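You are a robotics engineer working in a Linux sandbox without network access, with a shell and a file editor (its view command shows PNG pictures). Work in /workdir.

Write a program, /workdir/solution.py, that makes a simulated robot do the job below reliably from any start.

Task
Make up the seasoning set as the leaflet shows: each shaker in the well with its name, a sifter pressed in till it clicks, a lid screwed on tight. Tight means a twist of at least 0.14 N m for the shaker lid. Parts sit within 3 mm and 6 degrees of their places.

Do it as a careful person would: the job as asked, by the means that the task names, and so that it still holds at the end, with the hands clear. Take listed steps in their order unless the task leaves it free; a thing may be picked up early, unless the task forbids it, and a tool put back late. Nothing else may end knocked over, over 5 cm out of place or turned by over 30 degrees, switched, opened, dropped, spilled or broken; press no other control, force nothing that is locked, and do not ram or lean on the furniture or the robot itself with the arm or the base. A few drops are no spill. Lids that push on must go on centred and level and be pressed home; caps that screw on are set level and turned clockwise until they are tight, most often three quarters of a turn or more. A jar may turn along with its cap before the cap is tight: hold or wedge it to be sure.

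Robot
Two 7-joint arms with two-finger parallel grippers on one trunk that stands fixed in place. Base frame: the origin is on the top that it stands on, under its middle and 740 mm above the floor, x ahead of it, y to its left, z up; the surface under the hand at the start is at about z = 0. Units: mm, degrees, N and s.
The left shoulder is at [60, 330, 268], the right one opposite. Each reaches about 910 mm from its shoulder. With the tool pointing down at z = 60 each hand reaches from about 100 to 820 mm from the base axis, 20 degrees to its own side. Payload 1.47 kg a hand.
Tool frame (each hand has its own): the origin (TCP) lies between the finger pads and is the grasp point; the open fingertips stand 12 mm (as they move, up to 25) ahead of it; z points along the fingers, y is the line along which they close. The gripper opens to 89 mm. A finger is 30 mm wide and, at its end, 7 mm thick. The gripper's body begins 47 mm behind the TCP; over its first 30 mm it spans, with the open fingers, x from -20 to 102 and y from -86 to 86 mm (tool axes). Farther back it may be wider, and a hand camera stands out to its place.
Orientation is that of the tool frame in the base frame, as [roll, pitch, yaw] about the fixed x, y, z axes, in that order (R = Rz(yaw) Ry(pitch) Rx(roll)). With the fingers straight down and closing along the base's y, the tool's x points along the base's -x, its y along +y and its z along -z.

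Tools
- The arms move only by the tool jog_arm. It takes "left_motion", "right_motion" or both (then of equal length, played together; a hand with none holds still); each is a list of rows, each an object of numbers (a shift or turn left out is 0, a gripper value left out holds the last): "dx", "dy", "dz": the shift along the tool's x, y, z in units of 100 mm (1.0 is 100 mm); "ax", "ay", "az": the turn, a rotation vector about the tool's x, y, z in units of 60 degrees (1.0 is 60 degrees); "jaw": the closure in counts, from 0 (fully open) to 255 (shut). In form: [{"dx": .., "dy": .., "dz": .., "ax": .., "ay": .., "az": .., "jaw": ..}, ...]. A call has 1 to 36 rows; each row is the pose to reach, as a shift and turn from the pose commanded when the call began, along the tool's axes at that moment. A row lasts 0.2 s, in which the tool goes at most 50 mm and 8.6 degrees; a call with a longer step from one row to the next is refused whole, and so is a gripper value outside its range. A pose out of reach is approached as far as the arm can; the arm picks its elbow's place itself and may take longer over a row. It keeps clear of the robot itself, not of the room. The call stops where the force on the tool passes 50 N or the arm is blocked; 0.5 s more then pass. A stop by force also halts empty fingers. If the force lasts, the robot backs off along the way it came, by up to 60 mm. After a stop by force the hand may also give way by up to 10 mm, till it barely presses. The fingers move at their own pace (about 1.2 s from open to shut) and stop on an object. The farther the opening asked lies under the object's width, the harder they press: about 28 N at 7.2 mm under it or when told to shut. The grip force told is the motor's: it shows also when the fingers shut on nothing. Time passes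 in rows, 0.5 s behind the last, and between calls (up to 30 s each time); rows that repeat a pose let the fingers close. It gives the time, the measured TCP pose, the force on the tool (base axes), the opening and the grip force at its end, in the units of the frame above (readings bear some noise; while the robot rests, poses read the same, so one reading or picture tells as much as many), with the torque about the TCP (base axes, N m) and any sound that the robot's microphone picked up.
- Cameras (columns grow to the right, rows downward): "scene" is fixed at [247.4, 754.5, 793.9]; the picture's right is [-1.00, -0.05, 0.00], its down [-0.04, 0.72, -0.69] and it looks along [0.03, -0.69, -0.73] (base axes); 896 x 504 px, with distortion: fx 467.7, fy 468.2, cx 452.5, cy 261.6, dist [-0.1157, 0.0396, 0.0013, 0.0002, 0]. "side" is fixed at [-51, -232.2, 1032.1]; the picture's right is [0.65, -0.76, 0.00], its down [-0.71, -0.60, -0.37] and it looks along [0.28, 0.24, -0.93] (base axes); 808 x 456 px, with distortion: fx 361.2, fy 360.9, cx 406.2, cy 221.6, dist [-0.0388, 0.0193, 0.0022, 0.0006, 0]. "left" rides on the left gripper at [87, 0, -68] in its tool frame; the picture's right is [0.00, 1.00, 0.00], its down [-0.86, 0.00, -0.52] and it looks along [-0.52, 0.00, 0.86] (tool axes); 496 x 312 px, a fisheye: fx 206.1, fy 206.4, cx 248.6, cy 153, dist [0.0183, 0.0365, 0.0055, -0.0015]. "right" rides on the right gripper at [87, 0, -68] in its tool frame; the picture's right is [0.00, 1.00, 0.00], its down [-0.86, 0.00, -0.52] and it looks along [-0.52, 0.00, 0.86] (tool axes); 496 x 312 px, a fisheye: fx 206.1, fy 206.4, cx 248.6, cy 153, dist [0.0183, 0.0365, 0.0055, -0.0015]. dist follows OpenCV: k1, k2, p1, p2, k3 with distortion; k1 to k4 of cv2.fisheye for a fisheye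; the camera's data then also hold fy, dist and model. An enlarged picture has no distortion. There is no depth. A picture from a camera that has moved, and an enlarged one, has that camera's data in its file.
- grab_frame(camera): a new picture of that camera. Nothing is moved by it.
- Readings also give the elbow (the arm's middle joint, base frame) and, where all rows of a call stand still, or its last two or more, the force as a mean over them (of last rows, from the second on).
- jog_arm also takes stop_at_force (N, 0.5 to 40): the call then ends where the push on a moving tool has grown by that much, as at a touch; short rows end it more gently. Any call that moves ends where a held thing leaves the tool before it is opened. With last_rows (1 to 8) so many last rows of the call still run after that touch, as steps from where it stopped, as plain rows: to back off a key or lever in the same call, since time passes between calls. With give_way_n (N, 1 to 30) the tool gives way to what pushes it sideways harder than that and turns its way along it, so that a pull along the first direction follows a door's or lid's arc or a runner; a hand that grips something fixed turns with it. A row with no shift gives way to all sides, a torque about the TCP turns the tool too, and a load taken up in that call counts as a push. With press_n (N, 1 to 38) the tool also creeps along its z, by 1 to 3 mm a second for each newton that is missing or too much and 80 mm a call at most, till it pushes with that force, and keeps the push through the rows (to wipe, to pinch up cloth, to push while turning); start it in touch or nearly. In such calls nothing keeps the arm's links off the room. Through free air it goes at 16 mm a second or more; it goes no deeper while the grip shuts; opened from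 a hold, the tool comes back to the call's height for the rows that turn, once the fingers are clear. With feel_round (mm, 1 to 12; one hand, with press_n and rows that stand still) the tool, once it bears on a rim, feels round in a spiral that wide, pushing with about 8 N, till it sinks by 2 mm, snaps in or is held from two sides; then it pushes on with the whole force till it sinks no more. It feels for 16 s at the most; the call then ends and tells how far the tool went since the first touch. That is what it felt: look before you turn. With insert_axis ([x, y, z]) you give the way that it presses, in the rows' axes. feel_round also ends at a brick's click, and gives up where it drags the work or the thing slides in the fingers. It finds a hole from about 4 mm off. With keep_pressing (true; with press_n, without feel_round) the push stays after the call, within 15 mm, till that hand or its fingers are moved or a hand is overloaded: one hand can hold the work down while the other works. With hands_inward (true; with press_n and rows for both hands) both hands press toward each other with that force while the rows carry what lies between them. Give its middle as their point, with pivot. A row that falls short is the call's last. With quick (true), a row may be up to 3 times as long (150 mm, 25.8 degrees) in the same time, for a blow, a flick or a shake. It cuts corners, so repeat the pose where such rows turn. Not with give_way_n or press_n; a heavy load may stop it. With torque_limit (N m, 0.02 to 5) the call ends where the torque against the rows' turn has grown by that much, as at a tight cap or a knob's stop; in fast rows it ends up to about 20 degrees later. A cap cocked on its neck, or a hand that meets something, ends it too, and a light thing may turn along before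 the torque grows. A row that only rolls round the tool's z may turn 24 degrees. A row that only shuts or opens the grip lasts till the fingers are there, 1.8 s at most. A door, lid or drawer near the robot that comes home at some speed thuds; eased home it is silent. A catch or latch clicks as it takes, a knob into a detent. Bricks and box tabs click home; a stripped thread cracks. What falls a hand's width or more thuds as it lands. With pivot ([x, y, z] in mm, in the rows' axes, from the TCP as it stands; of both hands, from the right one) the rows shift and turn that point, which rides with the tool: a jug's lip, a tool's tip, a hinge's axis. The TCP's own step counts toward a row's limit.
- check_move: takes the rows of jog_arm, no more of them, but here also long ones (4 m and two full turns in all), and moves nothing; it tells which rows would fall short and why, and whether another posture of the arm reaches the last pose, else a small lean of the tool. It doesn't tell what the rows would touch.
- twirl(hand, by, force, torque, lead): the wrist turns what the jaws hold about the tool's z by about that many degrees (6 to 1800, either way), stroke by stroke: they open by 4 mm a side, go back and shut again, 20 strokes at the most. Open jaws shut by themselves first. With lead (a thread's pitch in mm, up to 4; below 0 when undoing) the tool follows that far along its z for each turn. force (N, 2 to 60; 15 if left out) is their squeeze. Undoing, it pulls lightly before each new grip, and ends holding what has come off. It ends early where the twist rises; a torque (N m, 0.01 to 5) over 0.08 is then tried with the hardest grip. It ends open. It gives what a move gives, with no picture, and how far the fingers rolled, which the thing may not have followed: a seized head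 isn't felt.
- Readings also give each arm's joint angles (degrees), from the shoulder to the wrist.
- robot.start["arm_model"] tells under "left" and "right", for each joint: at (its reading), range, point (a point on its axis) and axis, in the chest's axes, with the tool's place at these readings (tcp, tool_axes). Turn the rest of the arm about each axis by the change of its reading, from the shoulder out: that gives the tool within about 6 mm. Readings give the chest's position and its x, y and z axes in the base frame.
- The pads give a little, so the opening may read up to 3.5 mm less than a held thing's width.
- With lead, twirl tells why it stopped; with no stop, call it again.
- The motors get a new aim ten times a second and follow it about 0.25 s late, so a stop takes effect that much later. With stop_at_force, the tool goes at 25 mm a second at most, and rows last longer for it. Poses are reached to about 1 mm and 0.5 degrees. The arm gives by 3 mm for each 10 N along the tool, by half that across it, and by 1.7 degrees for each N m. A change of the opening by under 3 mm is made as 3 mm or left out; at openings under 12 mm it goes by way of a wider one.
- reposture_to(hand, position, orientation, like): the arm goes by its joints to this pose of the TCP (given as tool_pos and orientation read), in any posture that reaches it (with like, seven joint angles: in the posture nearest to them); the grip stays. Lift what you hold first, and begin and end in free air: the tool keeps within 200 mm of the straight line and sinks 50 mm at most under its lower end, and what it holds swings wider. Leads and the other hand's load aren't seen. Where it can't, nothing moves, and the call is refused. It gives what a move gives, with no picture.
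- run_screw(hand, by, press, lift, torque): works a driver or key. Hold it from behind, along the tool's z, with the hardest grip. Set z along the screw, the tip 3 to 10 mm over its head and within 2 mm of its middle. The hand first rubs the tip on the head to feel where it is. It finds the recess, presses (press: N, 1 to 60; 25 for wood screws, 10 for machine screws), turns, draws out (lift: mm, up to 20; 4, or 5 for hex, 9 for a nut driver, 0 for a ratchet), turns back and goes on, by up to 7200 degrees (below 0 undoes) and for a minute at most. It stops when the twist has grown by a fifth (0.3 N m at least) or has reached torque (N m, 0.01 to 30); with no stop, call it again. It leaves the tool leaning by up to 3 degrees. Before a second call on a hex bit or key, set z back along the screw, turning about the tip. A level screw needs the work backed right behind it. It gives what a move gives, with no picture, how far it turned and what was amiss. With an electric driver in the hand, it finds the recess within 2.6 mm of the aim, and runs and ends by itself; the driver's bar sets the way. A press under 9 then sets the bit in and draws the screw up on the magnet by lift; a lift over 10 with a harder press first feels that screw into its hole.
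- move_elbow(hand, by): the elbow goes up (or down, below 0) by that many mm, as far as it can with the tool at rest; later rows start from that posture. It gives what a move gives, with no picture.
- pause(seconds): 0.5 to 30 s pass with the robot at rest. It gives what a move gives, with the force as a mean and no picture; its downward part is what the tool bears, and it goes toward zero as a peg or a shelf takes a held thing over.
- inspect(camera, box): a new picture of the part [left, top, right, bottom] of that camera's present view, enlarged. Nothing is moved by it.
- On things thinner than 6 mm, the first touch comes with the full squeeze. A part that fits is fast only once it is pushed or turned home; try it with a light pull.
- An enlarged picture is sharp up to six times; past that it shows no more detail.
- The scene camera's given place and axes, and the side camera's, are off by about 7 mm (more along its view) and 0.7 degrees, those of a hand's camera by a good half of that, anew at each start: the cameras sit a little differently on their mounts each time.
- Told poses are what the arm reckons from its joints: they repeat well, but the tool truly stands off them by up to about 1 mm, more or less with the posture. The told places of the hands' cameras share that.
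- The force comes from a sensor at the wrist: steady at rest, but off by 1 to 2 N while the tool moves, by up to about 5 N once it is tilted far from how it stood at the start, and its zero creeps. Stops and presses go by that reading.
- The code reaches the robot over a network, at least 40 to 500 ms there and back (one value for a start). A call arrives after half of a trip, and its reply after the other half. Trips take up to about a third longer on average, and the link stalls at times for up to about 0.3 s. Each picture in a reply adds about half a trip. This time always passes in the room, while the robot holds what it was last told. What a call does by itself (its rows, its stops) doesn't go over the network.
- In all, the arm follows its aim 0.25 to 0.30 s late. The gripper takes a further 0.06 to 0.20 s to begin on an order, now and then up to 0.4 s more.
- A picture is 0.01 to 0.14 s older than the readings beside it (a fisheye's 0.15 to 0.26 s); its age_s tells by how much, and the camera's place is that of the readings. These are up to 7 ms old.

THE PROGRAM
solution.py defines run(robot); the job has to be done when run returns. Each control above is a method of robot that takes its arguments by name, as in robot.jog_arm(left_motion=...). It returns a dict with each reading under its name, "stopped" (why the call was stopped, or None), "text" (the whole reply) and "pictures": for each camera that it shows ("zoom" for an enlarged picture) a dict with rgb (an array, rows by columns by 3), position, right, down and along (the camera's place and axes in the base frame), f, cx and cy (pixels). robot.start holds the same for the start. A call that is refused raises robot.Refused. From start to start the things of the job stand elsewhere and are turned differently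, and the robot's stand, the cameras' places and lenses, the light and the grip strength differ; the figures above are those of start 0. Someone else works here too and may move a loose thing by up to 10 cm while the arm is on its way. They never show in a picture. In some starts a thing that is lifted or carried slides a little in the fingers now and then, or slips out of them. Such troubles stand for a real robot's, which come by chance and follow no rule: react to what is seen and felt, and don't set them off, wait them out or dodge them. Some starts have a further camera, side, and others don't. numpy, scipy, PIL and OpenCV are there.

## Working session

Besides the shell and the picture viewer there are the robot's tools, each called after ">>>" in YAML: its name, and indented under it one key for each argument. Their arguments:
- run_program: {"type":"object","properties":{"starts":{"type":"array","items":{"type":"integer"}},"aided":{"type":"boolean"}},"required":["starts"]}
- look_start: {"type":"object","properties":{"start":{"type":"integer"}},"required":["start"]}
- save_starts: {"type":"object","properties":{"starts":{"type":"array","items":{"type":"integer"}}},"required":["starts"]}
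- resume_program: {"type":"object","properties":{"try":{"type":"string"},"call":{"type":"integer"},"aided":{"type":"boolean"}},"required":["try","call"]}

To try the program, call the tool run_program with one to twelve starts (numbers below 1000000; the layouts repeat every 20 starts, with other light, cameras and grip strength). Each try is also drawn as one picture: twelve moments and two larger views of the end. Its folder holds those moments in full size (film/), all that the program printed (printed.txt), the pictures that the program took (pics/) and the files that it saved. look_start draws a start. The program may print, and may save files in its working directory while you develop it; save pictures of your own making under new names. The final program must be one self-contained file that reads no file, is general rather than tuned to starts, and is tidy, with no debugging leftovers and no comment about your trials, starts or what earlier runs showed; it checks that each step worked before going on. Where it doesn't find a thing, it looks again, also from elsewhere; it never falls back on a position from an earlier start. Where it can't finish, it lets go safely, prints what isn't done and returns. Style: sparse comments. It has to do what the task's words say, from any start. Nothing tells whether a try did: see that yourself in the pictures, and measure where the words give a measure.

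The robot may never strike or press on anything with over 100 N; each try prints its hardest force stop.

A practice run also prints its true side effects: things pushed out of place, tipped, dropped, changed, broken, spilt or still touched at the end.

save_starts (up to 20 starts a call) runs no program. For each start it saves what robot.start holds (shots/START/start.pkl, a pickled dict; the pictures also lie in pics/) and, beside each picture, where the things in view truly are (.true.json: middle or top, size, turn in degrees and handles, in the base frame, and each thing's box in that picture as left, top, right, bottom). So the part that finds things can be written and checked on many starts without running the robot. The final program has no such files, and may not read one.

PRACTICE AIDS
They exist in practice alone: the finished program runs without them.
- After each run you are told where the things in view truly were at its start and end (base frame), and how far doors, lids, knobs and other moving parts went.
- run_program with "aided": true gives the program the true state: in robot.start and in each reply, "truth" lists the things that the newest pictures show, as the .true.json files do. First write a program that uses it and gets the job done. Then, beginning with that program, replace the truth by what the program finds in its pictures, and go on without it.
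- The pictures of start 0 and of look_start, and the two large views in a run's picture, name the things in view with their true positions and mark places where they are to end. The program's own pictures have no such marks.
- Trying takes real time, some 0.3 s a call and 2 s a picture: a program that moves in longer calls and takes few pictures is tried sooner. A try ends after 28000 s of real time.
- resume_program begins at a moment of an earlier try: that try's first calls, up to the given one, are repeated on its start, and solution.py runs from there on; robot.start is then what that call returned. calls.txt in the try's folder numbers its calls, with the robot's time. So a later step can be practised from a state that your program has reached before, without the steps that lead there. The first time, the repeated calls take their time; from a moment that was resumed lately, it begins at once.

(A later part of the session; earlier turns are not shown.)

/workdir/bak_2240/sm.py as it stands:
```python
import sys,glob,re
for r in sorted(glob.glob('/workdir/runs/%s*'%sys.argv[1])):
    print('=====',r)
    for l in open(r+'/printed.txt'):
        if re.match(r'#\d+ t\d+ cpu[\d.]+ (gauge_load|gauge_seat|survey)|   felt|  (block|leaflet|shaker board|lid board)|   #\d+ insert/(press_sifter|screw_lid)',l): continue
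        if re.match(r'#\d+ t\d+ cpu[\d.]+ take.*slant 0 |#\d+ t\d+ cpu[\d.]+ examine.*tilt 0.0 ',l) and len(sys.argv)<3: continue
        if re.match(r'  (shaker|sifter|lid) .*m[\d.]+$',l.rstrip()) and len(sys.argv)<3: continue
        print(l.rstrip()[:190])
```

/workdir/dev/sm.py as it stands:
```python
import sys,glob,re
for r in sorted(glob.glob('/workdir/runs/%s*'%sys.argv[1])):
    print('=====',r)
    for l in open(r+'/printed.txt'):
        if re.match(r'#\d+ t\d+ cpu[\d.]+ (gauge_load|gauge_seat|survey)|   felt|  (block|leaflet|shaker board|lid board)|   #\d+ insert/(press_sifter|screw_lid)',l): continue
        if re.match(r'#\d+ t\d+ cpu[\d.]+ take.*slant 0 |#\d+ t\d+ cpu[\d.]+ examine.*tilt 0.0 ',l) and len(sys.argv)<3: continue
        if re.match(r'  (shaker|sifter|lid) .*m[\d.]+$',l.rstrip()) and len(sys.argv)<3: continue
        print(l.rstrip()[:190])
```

```bash
cd /workdir/dev && for s in 200 202 204 206 207 209; do python3 sm.py 021_start$s | grep -v done: | uniq -c| cut -c5-190; done
```

```text
  1 ===== /workdir/runs/021_start200
  1   doubts
  1    !! insert/go/travel reposture_to the paprika hangs by its neck
  1    !! insert/go/travel/call/rest pause the paprika has slipped out of the fingers
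  1    !! insert/go/travel reposture_to the paprika has slipped out of the fingers
  1 the paprika has slipped out of the fingers
  1 #178 t232 cpu1.9 seek: shaker swept False
  1   shaker [325.2 357.6  33.9] tilt 85.9 yaw -130.9 s0.66 m0.58 | truth paprika shaker d=[ 9.2  6.6 -4.1] tilt 90 yaw 40.0
  1   shaker [354.6 259.7  42.6] tilt 72.9 yaw -53.1 s0.59 m0.58 | truth garlic shaker d=[25.6 70.7 -3.4] tilt 0 yaw -95.0
  1 #184 t240 cpu0.8 examine: left paprika [316.  351.4  38.4] tilt 91.0 yaw -141.4 s1.14 m0.93 | truth paprika shaker d=[-0.   0.4  0.4] tilt 90 yaw 40.0
  1 #194 t257 cpu0.0 take: left p [324.9 358.9  49.6] head -50 slant 45 w 42.2 seen m0.56 load [ 0.1 -0.  15.8] lean [ 0. 90.]
  1 #203 t270 cpu0.2 put_down: paprika [350.2 360.5  31. ] tilt 90.0 yaw 90.0 s0.00 m0.00 slant 0
  1    !! insert/go/travel/call/rest pause the pepper hangs by its neck
  1    !! insert/go/travel reposture_to the pepper hangs by its neck
  1 the pepper did not go in
  1 #250 t339 cpu0.2 put_down: pepper [170.2  30.2  36. ] tilt 0.0 yaw 120.0 s0.00 m0.00 slant 3
  1 #290 t390 cpu1.1 examine: left paprika [350.1 360.2  31.5] tilt 90.3 yaw 124.9 s1.21 m0.90 | truth paprika shaker d=[0.1 0.2 0.5] tilt 90 yaw -43.0
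  1 #298 t404 cpu0.0 take: left p [350.  356.1  43.4] head -90 slant 20 w 42.2 seen m0.66 load [-0.  -0.  12.4] lean [ 0. 70.]
  1 #309 t422 cpu1.4 put_down: paprika [334.9 510.2  36. ] tilt 0.0 yaw -120.0 s0.00 m0.00 slant 68
  1 #355 t486 cpu1.1 examine: left basil [447.3 425.3  21.6] tilt 90.1 yaw 164.3 s0.94 m0.75 | truth basil shaker d=[ 0.3 -0.7  0.6] tilt 90 yaw 38.0
  1 #364 t500 cpu0.0 take: left p [443.8 422.4  31.6] head 38 slant 20 w 42.2 seen m0.99 load [ 0.3 -0.  10.8] lean [ -0. 110.]
  1 #371 t511 cpu0.2 put_down: basil [440.3 509.8  21. ] tilt 90.0 yaw -150.0 s0.00 m0.00 slant 20
  1 #378 t519 cpu1.0 examine: left basil [440.8 509.8  21.9] tilt 89.9 yaw 82.3 s0.94 m0.74 | truth basil shaker d=[-0.2 -0.2  0.9] tilt 90 yaw 30.0
  1 #386 t531 cpu0.0 take: left p [445.1 511.8  32.2] head 30 slant 20 w 42.2 seen m0.65 load [-0.6 -0.  11.6] lean [ 0. 70.]
  1 #396 t548 cpu0.9 put_down: basil [439.9 510.4  36. ] tilt 0.0 yaw -90.0 s0.00 m0.00 slant 68
  1 #538 t732 cpu0.0 take: right p [ 129.7 -239.1   31.4] head 17 slant 30 w 33.7 seen m0.90 load [ 9.3 -0.  23.7] lean [  0. -30.]
  1 #546 t744 cpu0.3 put_down: sifter [170.5 -44.7   5.5] tilt 0.0 yaw 90.0 s0.00 m0.00 slant 30
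  1 the fingers did not get round the sifter
  1 the sifter is not where it was thought to be
  1 #631 t856 cpu6.6 seek: sifter swept False
  1   sifter [ 295.5 -149.5   15.9] tilt 0.9 yaw 5.7 s1.07 m0.75 | truth sifter d=[-0.5  1.5 -0.1] tilt 0 yaw 65.0
  1   lid [257.8 -37.7  56.5] tilt 87.1 yaw 136.9 s0.89 m0.85 | truth shaker lid d=[-166.2  104.3   36.5] tilt 0 yaw -61.0
  1   lid [ 495.8 -150.4   18.2] tilt 97.6 yaw 136.5 s0.63 m0.59 | truth shaker lid d=[71.8 -8.4 -1.8] tilt 0 yaw -61.0
  1 #782 t1192 cpu1.4 examine: right lid [ 219.4 -319.8   17. ] tilt 20.2 yaw -136.9 s1.06 m0.76 | truth shaker lid d=[-0.6  1.2  1. ] tilt 20 yaw -10.0
  1 #790 t1208 cpu0.0 take: right p [ 222.4 -320.3   37. ] head -150 slant 12 w 40.7 seen m0.76 load [-1.4 -0.  20.1] lean [ 0. 30.]
  1 #798 t1221 cpu0.4 put_down: lid [ 364.8 -284.9   20. ] tilt 0.0 yaw -75.0 s0.00 m0.00 slant 30
  1 calls 834 pictures 125 real 1021 cpu 117
  1 ===== /workdir/runs/021_start202
  1   doubts
  1 #562 t974 cpu0.0 take: right p [ 242.3 -274.4   40.1] head 174 slant 10 w 41.1 seen m0.97 load [-0.2  0.  20.6] lean [ 0. 10.]
  1    !! put_down/go/travel/call/rest pause the lid has slipped out of the fingers
  1    !! put_down/go/travel reposture_to the lid has slipped out of the fingers
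  1 the lid has slipped out of the fingers
  1 #581 t1005 cpu9.3 seek: lid swept False
  1   lid [ 364.4 -279.2   31.8] tilt 39.2 yaw -100.2 s0.94 m0.84 | truth shaker lid d=[93.4 57.8 15.8] tilt 160 yaw -124.0
  1   lid [ 406.8 -282.9   28.2] tilt 40.0 yaw -99.6 s0.78 m0.71 | truth shaker lid d=[135.8  54.1  12.2] tilt 160 yaw -124.0
  1   lid [ 317.3 -412.8   25.1] tilt 131.8 yaw -6.0 s0.60 m0.59 | truth shaker lid d=[ 46.3 -75.8   9.1] tilt 160 yaw -124.0
  3 the lid is not where it was thought to be
  1 #663 t1119 cpu50.6 seek: lid swept True
  1   lid [ 271.4 -338.1   15.5] tilt 161.0 yaw -92.8 s0.81 m0.54 | truth shaker lid d=[ 0.4 -1.1 -0.5] tilt 160 yaw -124.0
  1   lid [576.  157.1  10.8] tilt 15.6 yaw -30.7 s0.52 m0.38 | truth shaker lid d=[250.  -46.9 -69.2] tilt 0 yaw -104.0
  1   seat [317.9 -19.8  85. ] tilt 0.0 yaw -92.2 s0.00 m0.00 | truth shaker lid d=[ -2.1 -72.8   5. ] tilt 0 yaw -130.0
  1 #671 t1160 cpu1.5 examine: right lid [ 271.3 -338.    14.9] tilt 158.8 yaw -43.3 s1.09 m0.72 | truth shaker lid d=[ 0.3 -1.  -1.1] tilt 160 yaw -124.0
  1 #679 t1175 cpu0.0 take: right p [ 273.1 -334.3   31.6] head 90 slant 29 w 42.0 seen m0.63 load [ 5.4 -0.  15.9] lean [ -0. 130.]
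  1 #687 t1192 cpu0.8 put_down: lid [ 365.  -285.4   31. ] tilt 90.0 yaw 180.0 s0.00 m0.00 slant 40
  1 #695 t1205 cpu1.1 examine: right lid [ 362.  -286.8   28.5] tilt 89.7 yaw -9.0 s0.75 m0.61 | truth shaker lid d=[ 0.  -2.8 -2.5] tilt 90 yaw -1.0
  1 #704 t1221 cpu0.0 take: right p [ 359.5 -292.1   42.3] head -95 slant 21 w 43.2 seen m0.57 load [-5.2  0.  16.3] lean [ 0. 70.]
  1 #715 t1240 cpu1.1 put_down: lid [ 365.3 -284.6   20.1] tilt 0.0 yaw -150.0 s0.00 m0.00 slant 63
  1 calls 749 pictures 127 real 1040 cpu 161
  1 ===== /workdir/runs/021_start204
  1   doubts
  1 the paprika did not go in
  1 #465 t729 cpu1.5 examine: right lid [ 198.  -296.1   15.2] tilt 15.9 yaw 7.5 s1.14 m0.85 | truth shaker lid d=[1.  0.9 0.2] tilt 16 yaw 43.0
  1 #473 t749 cpu0.0 take: right p [ 198.6 -295.3   31.5] head 7 slant 24 w 41.5 seen m0.89 load [ 5.9  0.  15.2] lean [  0. -40.]
  1 #484 t768 cpu0.8 put_down: lid [169.6  90.4  10.1] tilt 0.0 yaw 60.0 s0.00 m0.00 slant 32
  1 #603 t1072 cpu1.5 examine: left lid [ 432.5 -119.7   18.7] tilt 24.5 yaw 36.8 s0.98 m0.76 | truth shaker lid d=[-1.5  0.3  0.7] tilt 25 yaw 172.0
  1 #617 t1098 cpu0.0 take: right p [ 437.8 -117.4   32.9] head 7 slant 16 w 40.8 seen m0.94 load [ 0.1 -0.  14.8] lean [ 0. 10.]
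  1 #625 t1112 cpu0.4 put_down: lid [ 395.7 -149.4   20. ] tilt 0.0 yaw 60.0 s0.00 m0.00 slant 7
  1 calls 655 pictures 98 real 920 cpu 93
  1 ===== /workdir/runs/021_start206
  1   doubts lid [ 229.3 -284.    15.1] tilt 21.0 yaw -85.6 s0.54 m0.41
  1 #201 t327 cpu0.0 take: left p [204.6 473.1  57.9] head -156 slant 10 w 41.9 seen m0.87 load [ 0.3 -0.  11.9] lean [ 0. 10.]
  1 #208 t340 cpu0.1 put_down: paprika [320.1 480.7  46. ] tilt 0.0 yaw -30.0 s0.00 m0.00 slant 10
  1 #257 t422 cpu0.0 take: left p [226.5 383.8  57.7] head 176 slant 10 w 41.9 seen m0.87 load [ 0.1  0.  11.5] lean [ 0. 10.]
  1 #265 t436 cpu0.2 put_down: pepper [320.2 480.5  46. ] tilt 0.0 yaw -30.0 s0.00 m0.00 slant 10
  1 #532 t837 cpu50.3 seek: lid swept True
  1   lid [ 229.2 -283.9   14.5] tilt 20.0 yaw -95.1 s0.53 m0.41 | truth shaker lid d=[-0.8 -1.9 -2.5] tilt 24 yaw -48.0
  1   lid [   5.7 -422.1   19.4] tilt 130.5 yaw -168.2 s0.50 m0.47 | truth shaker lid d=[-103.3 -194.1    9.4] tilt 0 yaw 170.0
  1   seat [280.5 257.8  85. ] tilt 0.0 yaw -87.9 s0.00 m0.00 | truth shaker lid d=[-32.5 328.8  65. ] tilt 0 yaw 34.0
  1   seat [283.3 182.9  85. ] tilt 0.0 yaw -87.9 s0.00 m0.00 | truth shaker lid d=[-29.7 253.9  65. ] tilt 0 yaw 34.0
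  1   seat [286.1 107.9  85. ] tilt 0.0 yaw -87.9 s0.00 m0.00 | truth shaker lid d=[-26.9 178.9  65. ] tilt 0 yaw 34.0
  1   seat [288.9  33.   85. ] tilt 0.0 yaw -87.9 s0.00 m0.00 | truth shaker lid d=[-24.1 104.   65. ] tilt 0 yaw 34.0
  1 the lid is not where it was thought to be
  1 the right arm finds no way to [ -68. -294.  189.]
  4 the lid is not where it was thought to be
  1 the fingers did not get round the lid
  1 the lid is not where it was thought to be
  1 #626 t1029 cpu8.0 seek: lid swept False
  1   lid [ 239.8 -102.5   19.5] tilt 1.2 yaw -10.2 s0.83 m0.62 | truth shaker lid d=[ 0.8  1.5 -0.5] tilt 0 yaw -174.0
  1   lid [ 231.2 -280.6   15.9] tilt 22.1 yaw -73.9 s0.45 m0.54 | truth shaker lid d=[ 1.2  1.4 -1.1] tilt 24 yaw -48.0
  1 #709 t1190 cpu48.9 seek: lid swept True
  1   sifter [575.1 144.9  19.4] tilt 49.6 yaw 37.1 s0.46 m0.38 | truth sifter d=[289.1  38.9 -61.6] tilt 0 yaw -73.0
  1   lid [ 229.2 -285.1   12.1] tilt 161.9 yaw -48.3 s0.30 m0.37 | truth shaker lid d=[-0.8 -3.1 -4.9] tilt 24 yaw -48.0
  1   seat [283.3 182.9  85. ] tilt 0.0 yaw -87.9 s0.00 m0.00 | truth shaker lid d=[  3.3 -73.1   5. ] tilt 0 yaw 41.0
  1   seat [286.1 107.9  85. ] tilt 0.0 yaw -87.9 s0.00 m0.00 | truth shaker lid d=[   6.1 -148.1    5. ] tilt 0 yaw 41.0
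  1   seat [288.9  33.   85. ] tilt 0.0 yaw -87.9 s0.00 m0.00 | truth shaker lid d=[-24.1 104.   65. ] tilt 0 yaw 34.0
  1 the lid is not where it was thought to be
  1 the sifter is not where it was thought to be
  3 the lid is not where it was thought to be
  1 #819 t1447 cpu0.0 take: right p [ 109.  -228.4   32.4] head 84 slant 30 w 41.6 seen m0.88 load [ 9.7  0.  19.6] lean [  0. -30.]
  1 #827 t1462 cpu0.3 put_down: lid [ 260.4 -104.7   20. ] tilt 0.0 yaw -60.0 s0.00 m0.00 slant 30
  1 #910 t1614 cpu42.6 seek: lid swept True
  1   lid [ 229.2 -283.8   14.2] tilt 21.3 yaw -92.4 s0.08 m0.37 | truth shaker lid d=[-0.8 -1.8 -2.8] tilt 24 yaw -48.0
  1   seat [288.9  33.   85. ] tilt 0.0 yaw -87.9 s0.00 m0.00 | truth shaker lid d=[  3.9 -73.    5. ] tilt 0 yaw -50.0
  2 the lid is not where it was thought to be
  1 #996 t1759 cpu42.1 seek: lid swept True
  1   lid [465.9 707.7  25.1] tilt 86.4 yaw 22.1 s0.51 m0.48 | truth shaker lid d=[185.9 451.7 -54.9] tilt 0 yaw 41.0
  1   lid [ 29.4 670.5  20.5] tilt 52.3 yaw -174.8 s0.50 m0.48 | truth shaker lid d=[-250.6  414.5  -59.5] tilt 0 yaw 41.0
  1   lid [ 229.5 -283.8   15.6] tilt 23.1 yaw -75.5 s-0.11 m0.37 | truth shaker lid d=[-0.5 -1.8 -1.4] tilt 24 yaw -48.0
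  1   seat [288.9  33.   85. ] tilt 0.0 yaw -87.9 s0.00 m0.00 | truth shaker lid d=[  3.9 -73.    5. ] tilt 0 yaw -50.0
  3 the lid is not where it was thought to be
  1 #1044 t1866 cpu2.1 examine: left lid [ 232.3 -269.3    9.9] tilt 180.0 yaw 158.4 s0.00 m0.39 | truth shaker lid d=[ 2.3 12.7 -7.1] tilt 24 yaw -48.0
  1 there is no pose for it
  1 #1051 t1883 cpu2.5 examine: left lid [ 232.1 -280.    18.2] tilt 24.5 yaw -91.6 s1.01 m0.82 | truth shaker lid d=[2.1 2.  1.2] tilt 24 yaw -48.0
  1 #1066 t1914 cpu0.0 take: right p [ 232.9 -286.8   38.6] head 61 slant 12 w 41.3 seen m0.72 load [ 0.7  0.  20.6] lean [  0. -20.]
  1 #1074 t1928 cpu0.3 put_down: lid [ 350.3 -240.1   20. ] tilt 0.0 yaw -150.0 s0.00 m0.00 slant 20
  1 calls 1105 pictures 221 real 1514 cpu 329
  1 ===== /workdir/runs/021_start207
  1   doubts lid [ 242.8 -282.7   16. ] tilt 21.7 yaw -8.1 s0.58 m0.44
  1 #122 t173 cpu1.1 examine: left garlic [315.8 574.4  21.2] tilt 90.3 yaw -16.6 s0.97 m0.77 | truth garlic shaker d=[ 0.8 -0.6  0.2] tilt 90 yaw -166.0
  1 #130 t186 cpu0.0 take: left p [313.1 579.7  31.3] head 103 slant 30 w 42.0 seen m0.69 load [-0.   0.  11.2] lean [ 0. 60.]
  1 #138 t202 cpu0.3 put_down: garlic [304.7 555.6  36. ] tilt 0.0 yaw -90.0 s0.00 m0.00 slant 60
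  3 the right arm finds no way to [  66. -162.   93.]
  2 the right arm finds no way to [  16. -184.   89.]
  1 the right arm finds no way to [  55. -157.   93.]
  2 the right arm finds no way to [  66. -162.   93.]
  2 the right arm finds no way to [  16. -184.   89.]
  1 the right arm finds no way to [  55. -157.   93.]
  3 the right arm finds no way to [  16. -184.   88.]
  1 the right arm finds no way to [  16. -184.   89.]
  2 the right arm finds no way to [  66. -162.   93.]
  1 #549 t994 cpu0.0 take: right p [  54.4 -175.6   33.9] head -128 slant 30 w 32.4 seen m0.90 load [-10.2  -0.   26.1] lean [ 0. 30.]
  4    !! put_down/go/travel reposture_to reposture_to was refused: it found no way there; nothing moved
  1 #562 t1011 cpu1.3 put_down: sifter [ 275.1 -119.1   15.5] tilt 0.0 yaw 105.0 s0.00 m0.00 slant 30
  1 #654 t1121 cpu49.5 seek: lid swept True
  1   lid [ 242.6 -282.6   16.3] tilt 22.5 yaw 20.5 s0.49 m0.36 | truth shaker lid d=[-1.4 -0.6 -1.7] tilt 25 yaw 40.0
  1   seat [272.2 240.   85. ] tilt 0.0 yaw -85.8 s0.00 m0.00 | truth shaker lid d=[-101.8  372.    65. ] tilt 0 yaw 108.0
  1   seat [277.7 165.2  85. ] tilt 0.0 yaw -85.8 s0.00 m0.00 | truth shaker lid d=[-96.3 297.2  65. ] tilt 0 yaw 108.0
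  1   seat [283.3  90.4  85. ] tilt 0.0 yaw -85.8 s0.00 m0.00 | truth shaker lid d=[-90.7 222.4  65. ] tilt 0 yaw 108.0
  1   seat [288.8  15.6  85. ] tilt 0.0 yaw -85.8 s0.00 m0.00 | truth shaker lid d=[-85.2 147.6  65. ] tilt 0 yaw 108.0
  1 #671 t1175 cpu1.9 examine: left lid [ 245.6 -283.1   20.4] tilt 19.8 yaw -26.3 s0.74 m0.57 | truth shaker lid d=[ 1.6 -1.1  2.4] tilt 25 yaw 40.0
  1 the right arm finds no way to [ 245. -303.   98.]
  1 #686 t1208 cpu1.4 examine: right lid [ 242.9 -282.2   18.6] tilt 25.6 yaw -3.4 s1.15 m0.85 | truth shaker lid d=[-1.1 -0.2  0.6] tilt 25 yaw 40.0
  1 #695 t1228 cpu0.0 take: right p [ 244.9 -288.2   37.9] head 57 slant 18 w 40.8 seen m0.89 load [-0.1  0.  20.2] lean [  0. -10.]
  1 #703 t1241 cpu0.3 put_down: lid [ 440.3 -329.9   10. ] tilt 0.0 yaw 0.0 s0.00 m0.00 slant 10
  1 #711 t1252 cpu0.9 examine: right lid [ 171.6 -271.7   17.3] tilt 18.9 yaw -127.3 s0.92 m0.72 | truth shaker lid d=[-0.4 -0.7  0.3] tilt 21 yaw -164.0
  1 #719 t1267 cpu0.0 take: right p [ 173.4 -272.7   33.9] head 39 slant 22 w 41.3 seen m0.72 load [ 5.7 -0.  15.8] lean [  0. -40.]
  1    !! put_down/go/travel reposture_to reposture_to was refused: it found no way there; nothing moved
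  1 #732 t1288 cpu1.4 put_down: lid [ 215.8 -104.4   20. ] tilt 0.0 yaw -45.0 s0.00 m0.00 slant 35
  1 #853 t1582 cpu1.2 examine: right lid [ 336.3 -282.5   18.4] tilt 24.0 yaw -94.9 s1.20 m0.91 | truth shaker lid d=[-0.7 -0.5  1.4] tilt 24 yaw -95.0
  1 #862 t1596 cpu0.0 take: right p [ 337.5 -289.7   35.4] head -95 slant 24 w 42.0 seen m0.94 load [ 0.3  0.  19. ] lean [0. 0.]
  1 calls 886 pictures 158 real 1423 cpu 416
  1 ===== /workdir/runs/021_start209
  1   doubts
  1 #164 t294 cpu0.0 take: left p [210.1 461.1  57.9] head 156 slant 10 w 42.1 seen m0.88 load [-0.4 -0.  11.8] lean [ 0. 10.]
  1 #173 t315 cpu0.2 put_down: paprika [320.6 495.   46. ] tilt 0.0 yaw 180.0 s0.00 m0.00 slant 10
  1 #224 t404 cpu0.0 take: left p [248.4 361.5  58.1] head -109 slant 10 w 42.1 seen m0.87 load [ 0.1  0.  12.2] lean [ 0. 10.]
  1 #232 t419 cpu0.1 put_down: pepper [320.1 495.1  46. ] tilt 0.0 yaw 90.0 s0.00 m0.00 slant 10
  1 #545 t1010 cpu1.4 examine: right lid [ 345.4 -284.3   18.2] tilt 20.6 yaw -89.7 s1.00 m0.73 | truth shaker lid d=[-0.6  0.7  1.2] tilt 20 yaw 91.0
  1 #554 t1029 cpu0.0 take: right p [ 344.8 -291.6   35.2] head -90 slant 21 w 42.1 seen m0.93 load [-0.3 -0.  18.9] lean [0. 0.]
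  1 #627 t1242 cpu1.6 examine: right lid [ 161.  -272.6   16.2] tilt 14.9 yaw -0.1 s0.88 m0.67 | truth shaker lid d=[0.  0.4 1.2] tilt 17 yaw -130.0
  1 #635 t1260 cpu0.0 take: right p [ 161.8 -271.6   32.9] head 45 slant 25 w 42.1 seen m0.69 load [ 5.6  0.  15.8] lean [  0. -40.]
  1 #643 t1276 cpu0.4 put_down: lid [ 320.  -180.2   20. ] tilt 0.0 yaw -15.0 s0.00 m0.00 slant 35
  1 calls 674 pictures 99 real 1015 cpu 111
```

```bash
cd /workdir/dev && cat /workdir/runs/021_start203/printed.txt | uniq -c | cut -c5-200 | head -60; grep -v "^   felt\|twirl\|gauge" /workdir/runs/021_start206/printed.txt | sed -n 14,50p | cut -c1-170
```

```text
  1 #111 t136 cpu45.6 survey: {'garlic': 0, 'paprika': 1, 'basil': 2, 'pepper': 3} [ 0.6 -0.2 -1.3  0.2  0.  -0.3] [ 1.   2.2  6.1 -0.7 -0.2  0.1]
  1   block [299.8 103.   15. ] tilt 0.0 yaw -84.4 s0.00 m0.94
  1   leaflet [540.6  81.1 132.3] tilt 27.0 yaw -86.7 s0.78 m0.41
  1   shaker board [319.3 379.4   5. ] tilt 0.0 yaw -0.0 s2.03 m0.47
  1   lid board [ 325.8 -214.7    5. ] tilt 0.0 yaw -0.5 s2.15 m0.73
  1   shaker [273.5 425.4  46.5] tilt 0.3 yaw -7.3 s1.98 m0.66
  1   shaker [254.3 355.7  46.6] tilt 0.3 yaw 1.8 s1.60 m0.61
  1   shaker [346.2 310.2  46.5] tilt 0.3 yaw -10.8 s1.43 m0.58
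  1   shaker [365.5 471.1  46.3] tilt 0.4 yaw -15.6 s1.03 m0.46
  1   sifter [ 344.7 -124.7   15.7] tilt 1.6 yaw 0.9 s1.09 m0.73
  1   sifter [ 254.3 -142.1   15.9] tilt 1.0 yaw 29.7 s1.05 m0.72
  1   sifter [ 365.8 -230.2   15.6] tilt 1.3 yaw 57.3 s1.04 m0.67
  1   sifter [ 253.7 -214.2   15.8] tilt 0.9 yaw 29.4 s1.03 m0.71
  1   lid [ 400.3 -168.3   19.8] tilt 2.1 yaw -19.2 s0.93 m0.71
  1   lid [ 407.5 -309.1   19.9] tilt 3.4 yaw -7.9 s0.82 m0.62
  1   lid [ 192.  -272.9    9.9] tilt 2.3 yaw -11.0 s0.78 m0.56
  1   lid [ 325.4 -287.2   20. ] tilt 1.8 yaw 80.2 s0.76 m0.59
  1   doubts 
  1 #122 t181 cpu0.9 examine: left garlic [365.6 471.5  46.1] tilt 0.0 yaw -16.2 s0.00 m0.85 | truth garlic shaker d=[-0.4 -0.5  0.1] tilt 0 yaw -106.0
  1 #130 t196 cpu0.0 take: left p [365.5 471.6  67.8] head -16 slant 0 w 41.9 seen m0.86 load [-0.1  0.  21.7] lean [0. 0.]
  1 #137 t205 cpu0.4 gauge_load: load [ 1.1 -0.4 21.7] lean [-0.4 -0.2] | truth garlic shaker d=[-0.  -0.7  0.3] tilt 0 yaw 96.0
  1 #138 t205 cpu0.1 gauge_seat: garlic [300.2 215.2  46. ] head -174
  1    felt down to [300.8 214.9  46.1] short of goal [ 0.5 -0.3  3.1] F [-0.3, 0.1, 0.5]  | truth garlic shaker d=[-0.2 -1.1  0.1] tilt 0 yaw 95.0
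  1 #145 t218 cpu0.0 done: garlic shaker
  1 #153 t229 cpu0.9 examine: left basil [346.5 310.6  46.3] tilt 0.0 yaw -11.1 s0.00 m0.91 | truth basil shaker d=[-0.5 -0.4  0.3] tilt 0 yaw 79.0
  1 #160 t242 cpu0.0 take: left p [346.5 310.4  68. ] head -11 slant 0 w 41.9 seen m0.90 load [-0.2  0.  21.6] lean [0. 0.]
  1    !! fetch/glide/call/rest pause the basil has slipped out of the fingers
  1    !! fetch/glide jog_arm the basil has slipped out of the fingers
  1 the basil has slipped out of the fingers
  1 #169 t254 cpu2.2 seek: shaker swept False
  1   shaker [356.7 302.6  46.4] tilt 0.4 yaw -8.1 s0.83 m0.60 | truth basil shaker d=[-1.3 -1.4  0.4] tilt 0 yaw 82.0
  1 #175 t265 cpu0.8 examine: left basil [357.1 303.1  46.3] tilt 0.0 yaw -7.8 s0.00 m0.92 | truth basil shaker d=[-0.9 -0.9  0.3] tilt 0 yaw 82.0
  1 #183 t280 cpu0.0 take: left p [356.8 302.8  67.5] head -8 slant 0 w 41.9 seen m0.91 load [ 0.2 -0.  21.3] lean [0. 0.]
  1 #190 t288 cpu0.4 gauge_load: load [ 0.2  0.4 25. ] lean [-0.2  0.5] | truth basil shaker d=[-0.7 -1.1 -0. ] tilt 0 yaw 96.0
  1 #191 t288 cpu0.1 gauge_seat: basil [315.   65.7  46. ] head 6
  1    felt down to [315.5  65.6  46.6] short of goal [ 0.5 -0.1  3.6] F [0.0, -0.3, 0.3]  | truth basil shaker d=[-0.5 -1.4  0.6] tilt 0 yaw 95.0
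  1 #204 t307 cpu0.0 done: basil shaker
  1 #213 t318 cpu1.2 examine: left pepper [254.6 355.8  46.6] tilt 0.0 yaw 1.2 s0.00 m0.93 | truth pepper shaker d=[-0.4 -0.2  0.6] tilt 0 yaw 1.0
  1 #228 t347 cpu0.0 take: right p [254.6 356.   67.7] head -89 slant 0 w 41.9 seen m0.89 load [-0.3 -0.  21.6] lean [0. 0.]
  4 the right arm finds no way to [327. -58. 113.]
 76 the right arm finds no way to [185.  90. 103.]
  1 not done: the garlic sifter
  1 not done: the garlic lid
  1 not done: the paprika shaker
  1 not done: the paprika sifter
  1 not done: the paprika lid
  1 not done: the basil sifter
  1 not done: the basil lid
  1 not done: the pepper shaker
  1 not done: the pepper sifter
  1 not done: the pepper lid
  1 calls 239 pictures 48 real 753 cpu 376
  lid [ 108.5 -229.7    8.4] tilt 2.0 yaw -9.8 s0.76 m0.54
  lid [ 269.1 -177.4   18.9] tilt 1.3 yaw -11.6 s0.75 m0.55
  lid [313.  -72.3  19.3] tilt 2.7 yaw -109.4 s0.73 m0.52
  doubts lid [ 229.3 -284.    15.1] tilt 21.0 yaw -85.6 s0.54 m0.41
#125 t198 cpu1.0 examine: left basil [317.9 351.8  46.2] tilt 0.0 yaw 39.6 s0.00 m0.87 | truth basil shaker d=[-0.1  0.8  0.2] tilt 0 yaw -140.0
#133 t214 cpu0.0 take: left p [317.6 350.8  67.6] head 39 slant 0 w 41.9 seen m0.90 load [ 0.6 -0.  21.4] lean [0. 0.]
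#153 t241 cpu0.0 done: basil shaker
#162 t254 cpu0.8 examine: left garlic [289.7 456.4  46. ] tilt 0.0 yaw 48.7 s0.00 m0.85 | truth garlic shaker d=[-0.3  0.4 -0. ] tilt 0 yaw -41.0
#170 t270 cpu0.0 take: left p [290.  456.2  67.3] head 49 slant 0 w 41.9 seen m0.88 load [-0.2 -0.  21.3] lean [0. 0.]
#184 t294 cpu0.0 done: garlic shaker
#193 t307 cpu0.8 examine: left paprika [202.  471.7  46.3] tilt 0.0 yaw 24.7 s0.00 m0.90 | truth paprika shaker d=[-0.  -0.3  0.3] tilt 0 yaw 25.0
#201 t327 cpu0.0 take: left p [204.6 473.1  57.9] head -156 slant 10 w 41.9 seen m0.87 load [ 0.3 -0.  11.9] lean [ 0. 10.]
#208 t340 cpu0.1 put_down: paprika [320.1 480.7  46. ] tilt 0.0 yaw -30.0 s0.00 m0.00 slant 10
#215 t351 cpu0.9 examine: left paprika [319.7 481.7  46.1] tilt 0.0 yaw 59.9 s0.00 m0.86 | truth paprika shaker d=[-0.3  0.7  0.1] tilt 0 yaw -30.0
#222 t364 cpu0.0 take: left p [320.2 482.   67.8] head 60 slant 0 w 41.9 seen m0.88 load [-0.5 -0.  21.8] lean [0. 0.]
#240 t392 cpu0.0 done: paprika shaker
#248 t403 cpu0.8 examine: left pepper [223.9 384.2  46.3] tilt 0.0 yaw -4.0 s0.00 m0.92 | truth pepper shaker d=[-0.1  0.2  0.3] tilt 0 yaw -94.0
#257 t422 cpu0.0 take: left p [226.5 383.8  57.7] head 176 slant 10 w 41.9 seen m0.87 load [ 0.1  0.  11.5] lean [ 0. 10.]
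#265 t436 cpu0.2 put_down: pepper [320.2 480.5  46. ] tilt 0.0 yaw -30.0 s0.00 m0.00 slant 10
#272 t447 cpu0.8 examine: left pepper [319.9 481.3  46.1] tilt 0.0 yaw 59.7 s0.00 m0.89 | truth pepper shaker d=[-0.1  0.3  0.1] tilt 0 yaw -120.0
#279 t460 cpu0.0 take: left p [320.  481.7  67.8] head 60 slant 0 w 41.9 seen m0.87 load [-0.4  0.  21.9] lean [0. 0.]
#298 t488 cpu0.0 done: pepper shaker
#312 t510 cpu1.6 examine: right sifter [ 362.9 -270.3   16.9] tilt 0.0 yaw 21.8 s0.00 m0.86 | truth sifter d=[-0.1 -1.3  0.9] tilt 0 yaw 142.0
#319 t524 cpu0.0 take: right p [ 361.8 -270.9   41.3] head 22 slant 0 w 33.6 seen m0.91 load [ 1.  -0.  24.3] lean [0. 0.]
   #342 insert/press_sifter jog_arm [281.7 257.6 110.1] w 0.0  ['heard: snap']
#342 t559 cpu0.0 done: garlic sifter
#362 t588 cpu1.5 examine: left sifter [204.  -91.6  15.7] tilt 0.0 yaw 30.2 s0.00 m0.90 | truth sifter d=[ 1.   1.4 -0.3] tilt 0 yaw 90.0
#369 t601 cpu0.0 take: left p [203.6 -91.4  41. ] head 30 slant 0 w 33.6 seen m0.91 load [-0.1  0.  25. ] lean [0. 0.]
   #389 insert/press_sifter jog_arm [284.  181.6 109.4] w 0.0  ['heard: snap']
#389 t633 cpu0.0 done: paprika sifter
#400 t649 cpu1.5 examine: left sifter [377.8 -57.3  16.1] tilt 0.0 yaw 13.4 s0.00 m0.91 | truth sifter d=[0.8 1.7 0.1] tilt 0 yaw -107.0
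#408 t665 cpu0.0 take: left p [378.2 -57.2  39.8] head -32 slant 0 w 32.3 seen m0.92 load [-0.1  0.  23.6] lean [0. 0.]
   #429 insert/press_sifter jog_arm [287.  106.8 109.1] w 0.0  ['heard: snap']
#429 t698 cpu0.0 done: basil sifter
#444 t719 cpu1.5 examine: right sifter [ 203.  -166.4   16.8] tilt 0.0 yaw 29.9 s0.00 m0.89 | truth sifter d=[ 0.  -1.4  0.8] tilt 0 yaw 90.0
#453 t735 cpu0.0 take: right p [ 203.2 -166.3   40.4] head 30 slant 0 w 33.6 seen m0.92 load [-0.4  0.  23.5] lean [0. 0.]
   #475 insert/press_sifter jog_arm [289.2  32.5 110. ] w 0.0  ['heard: snap']
```

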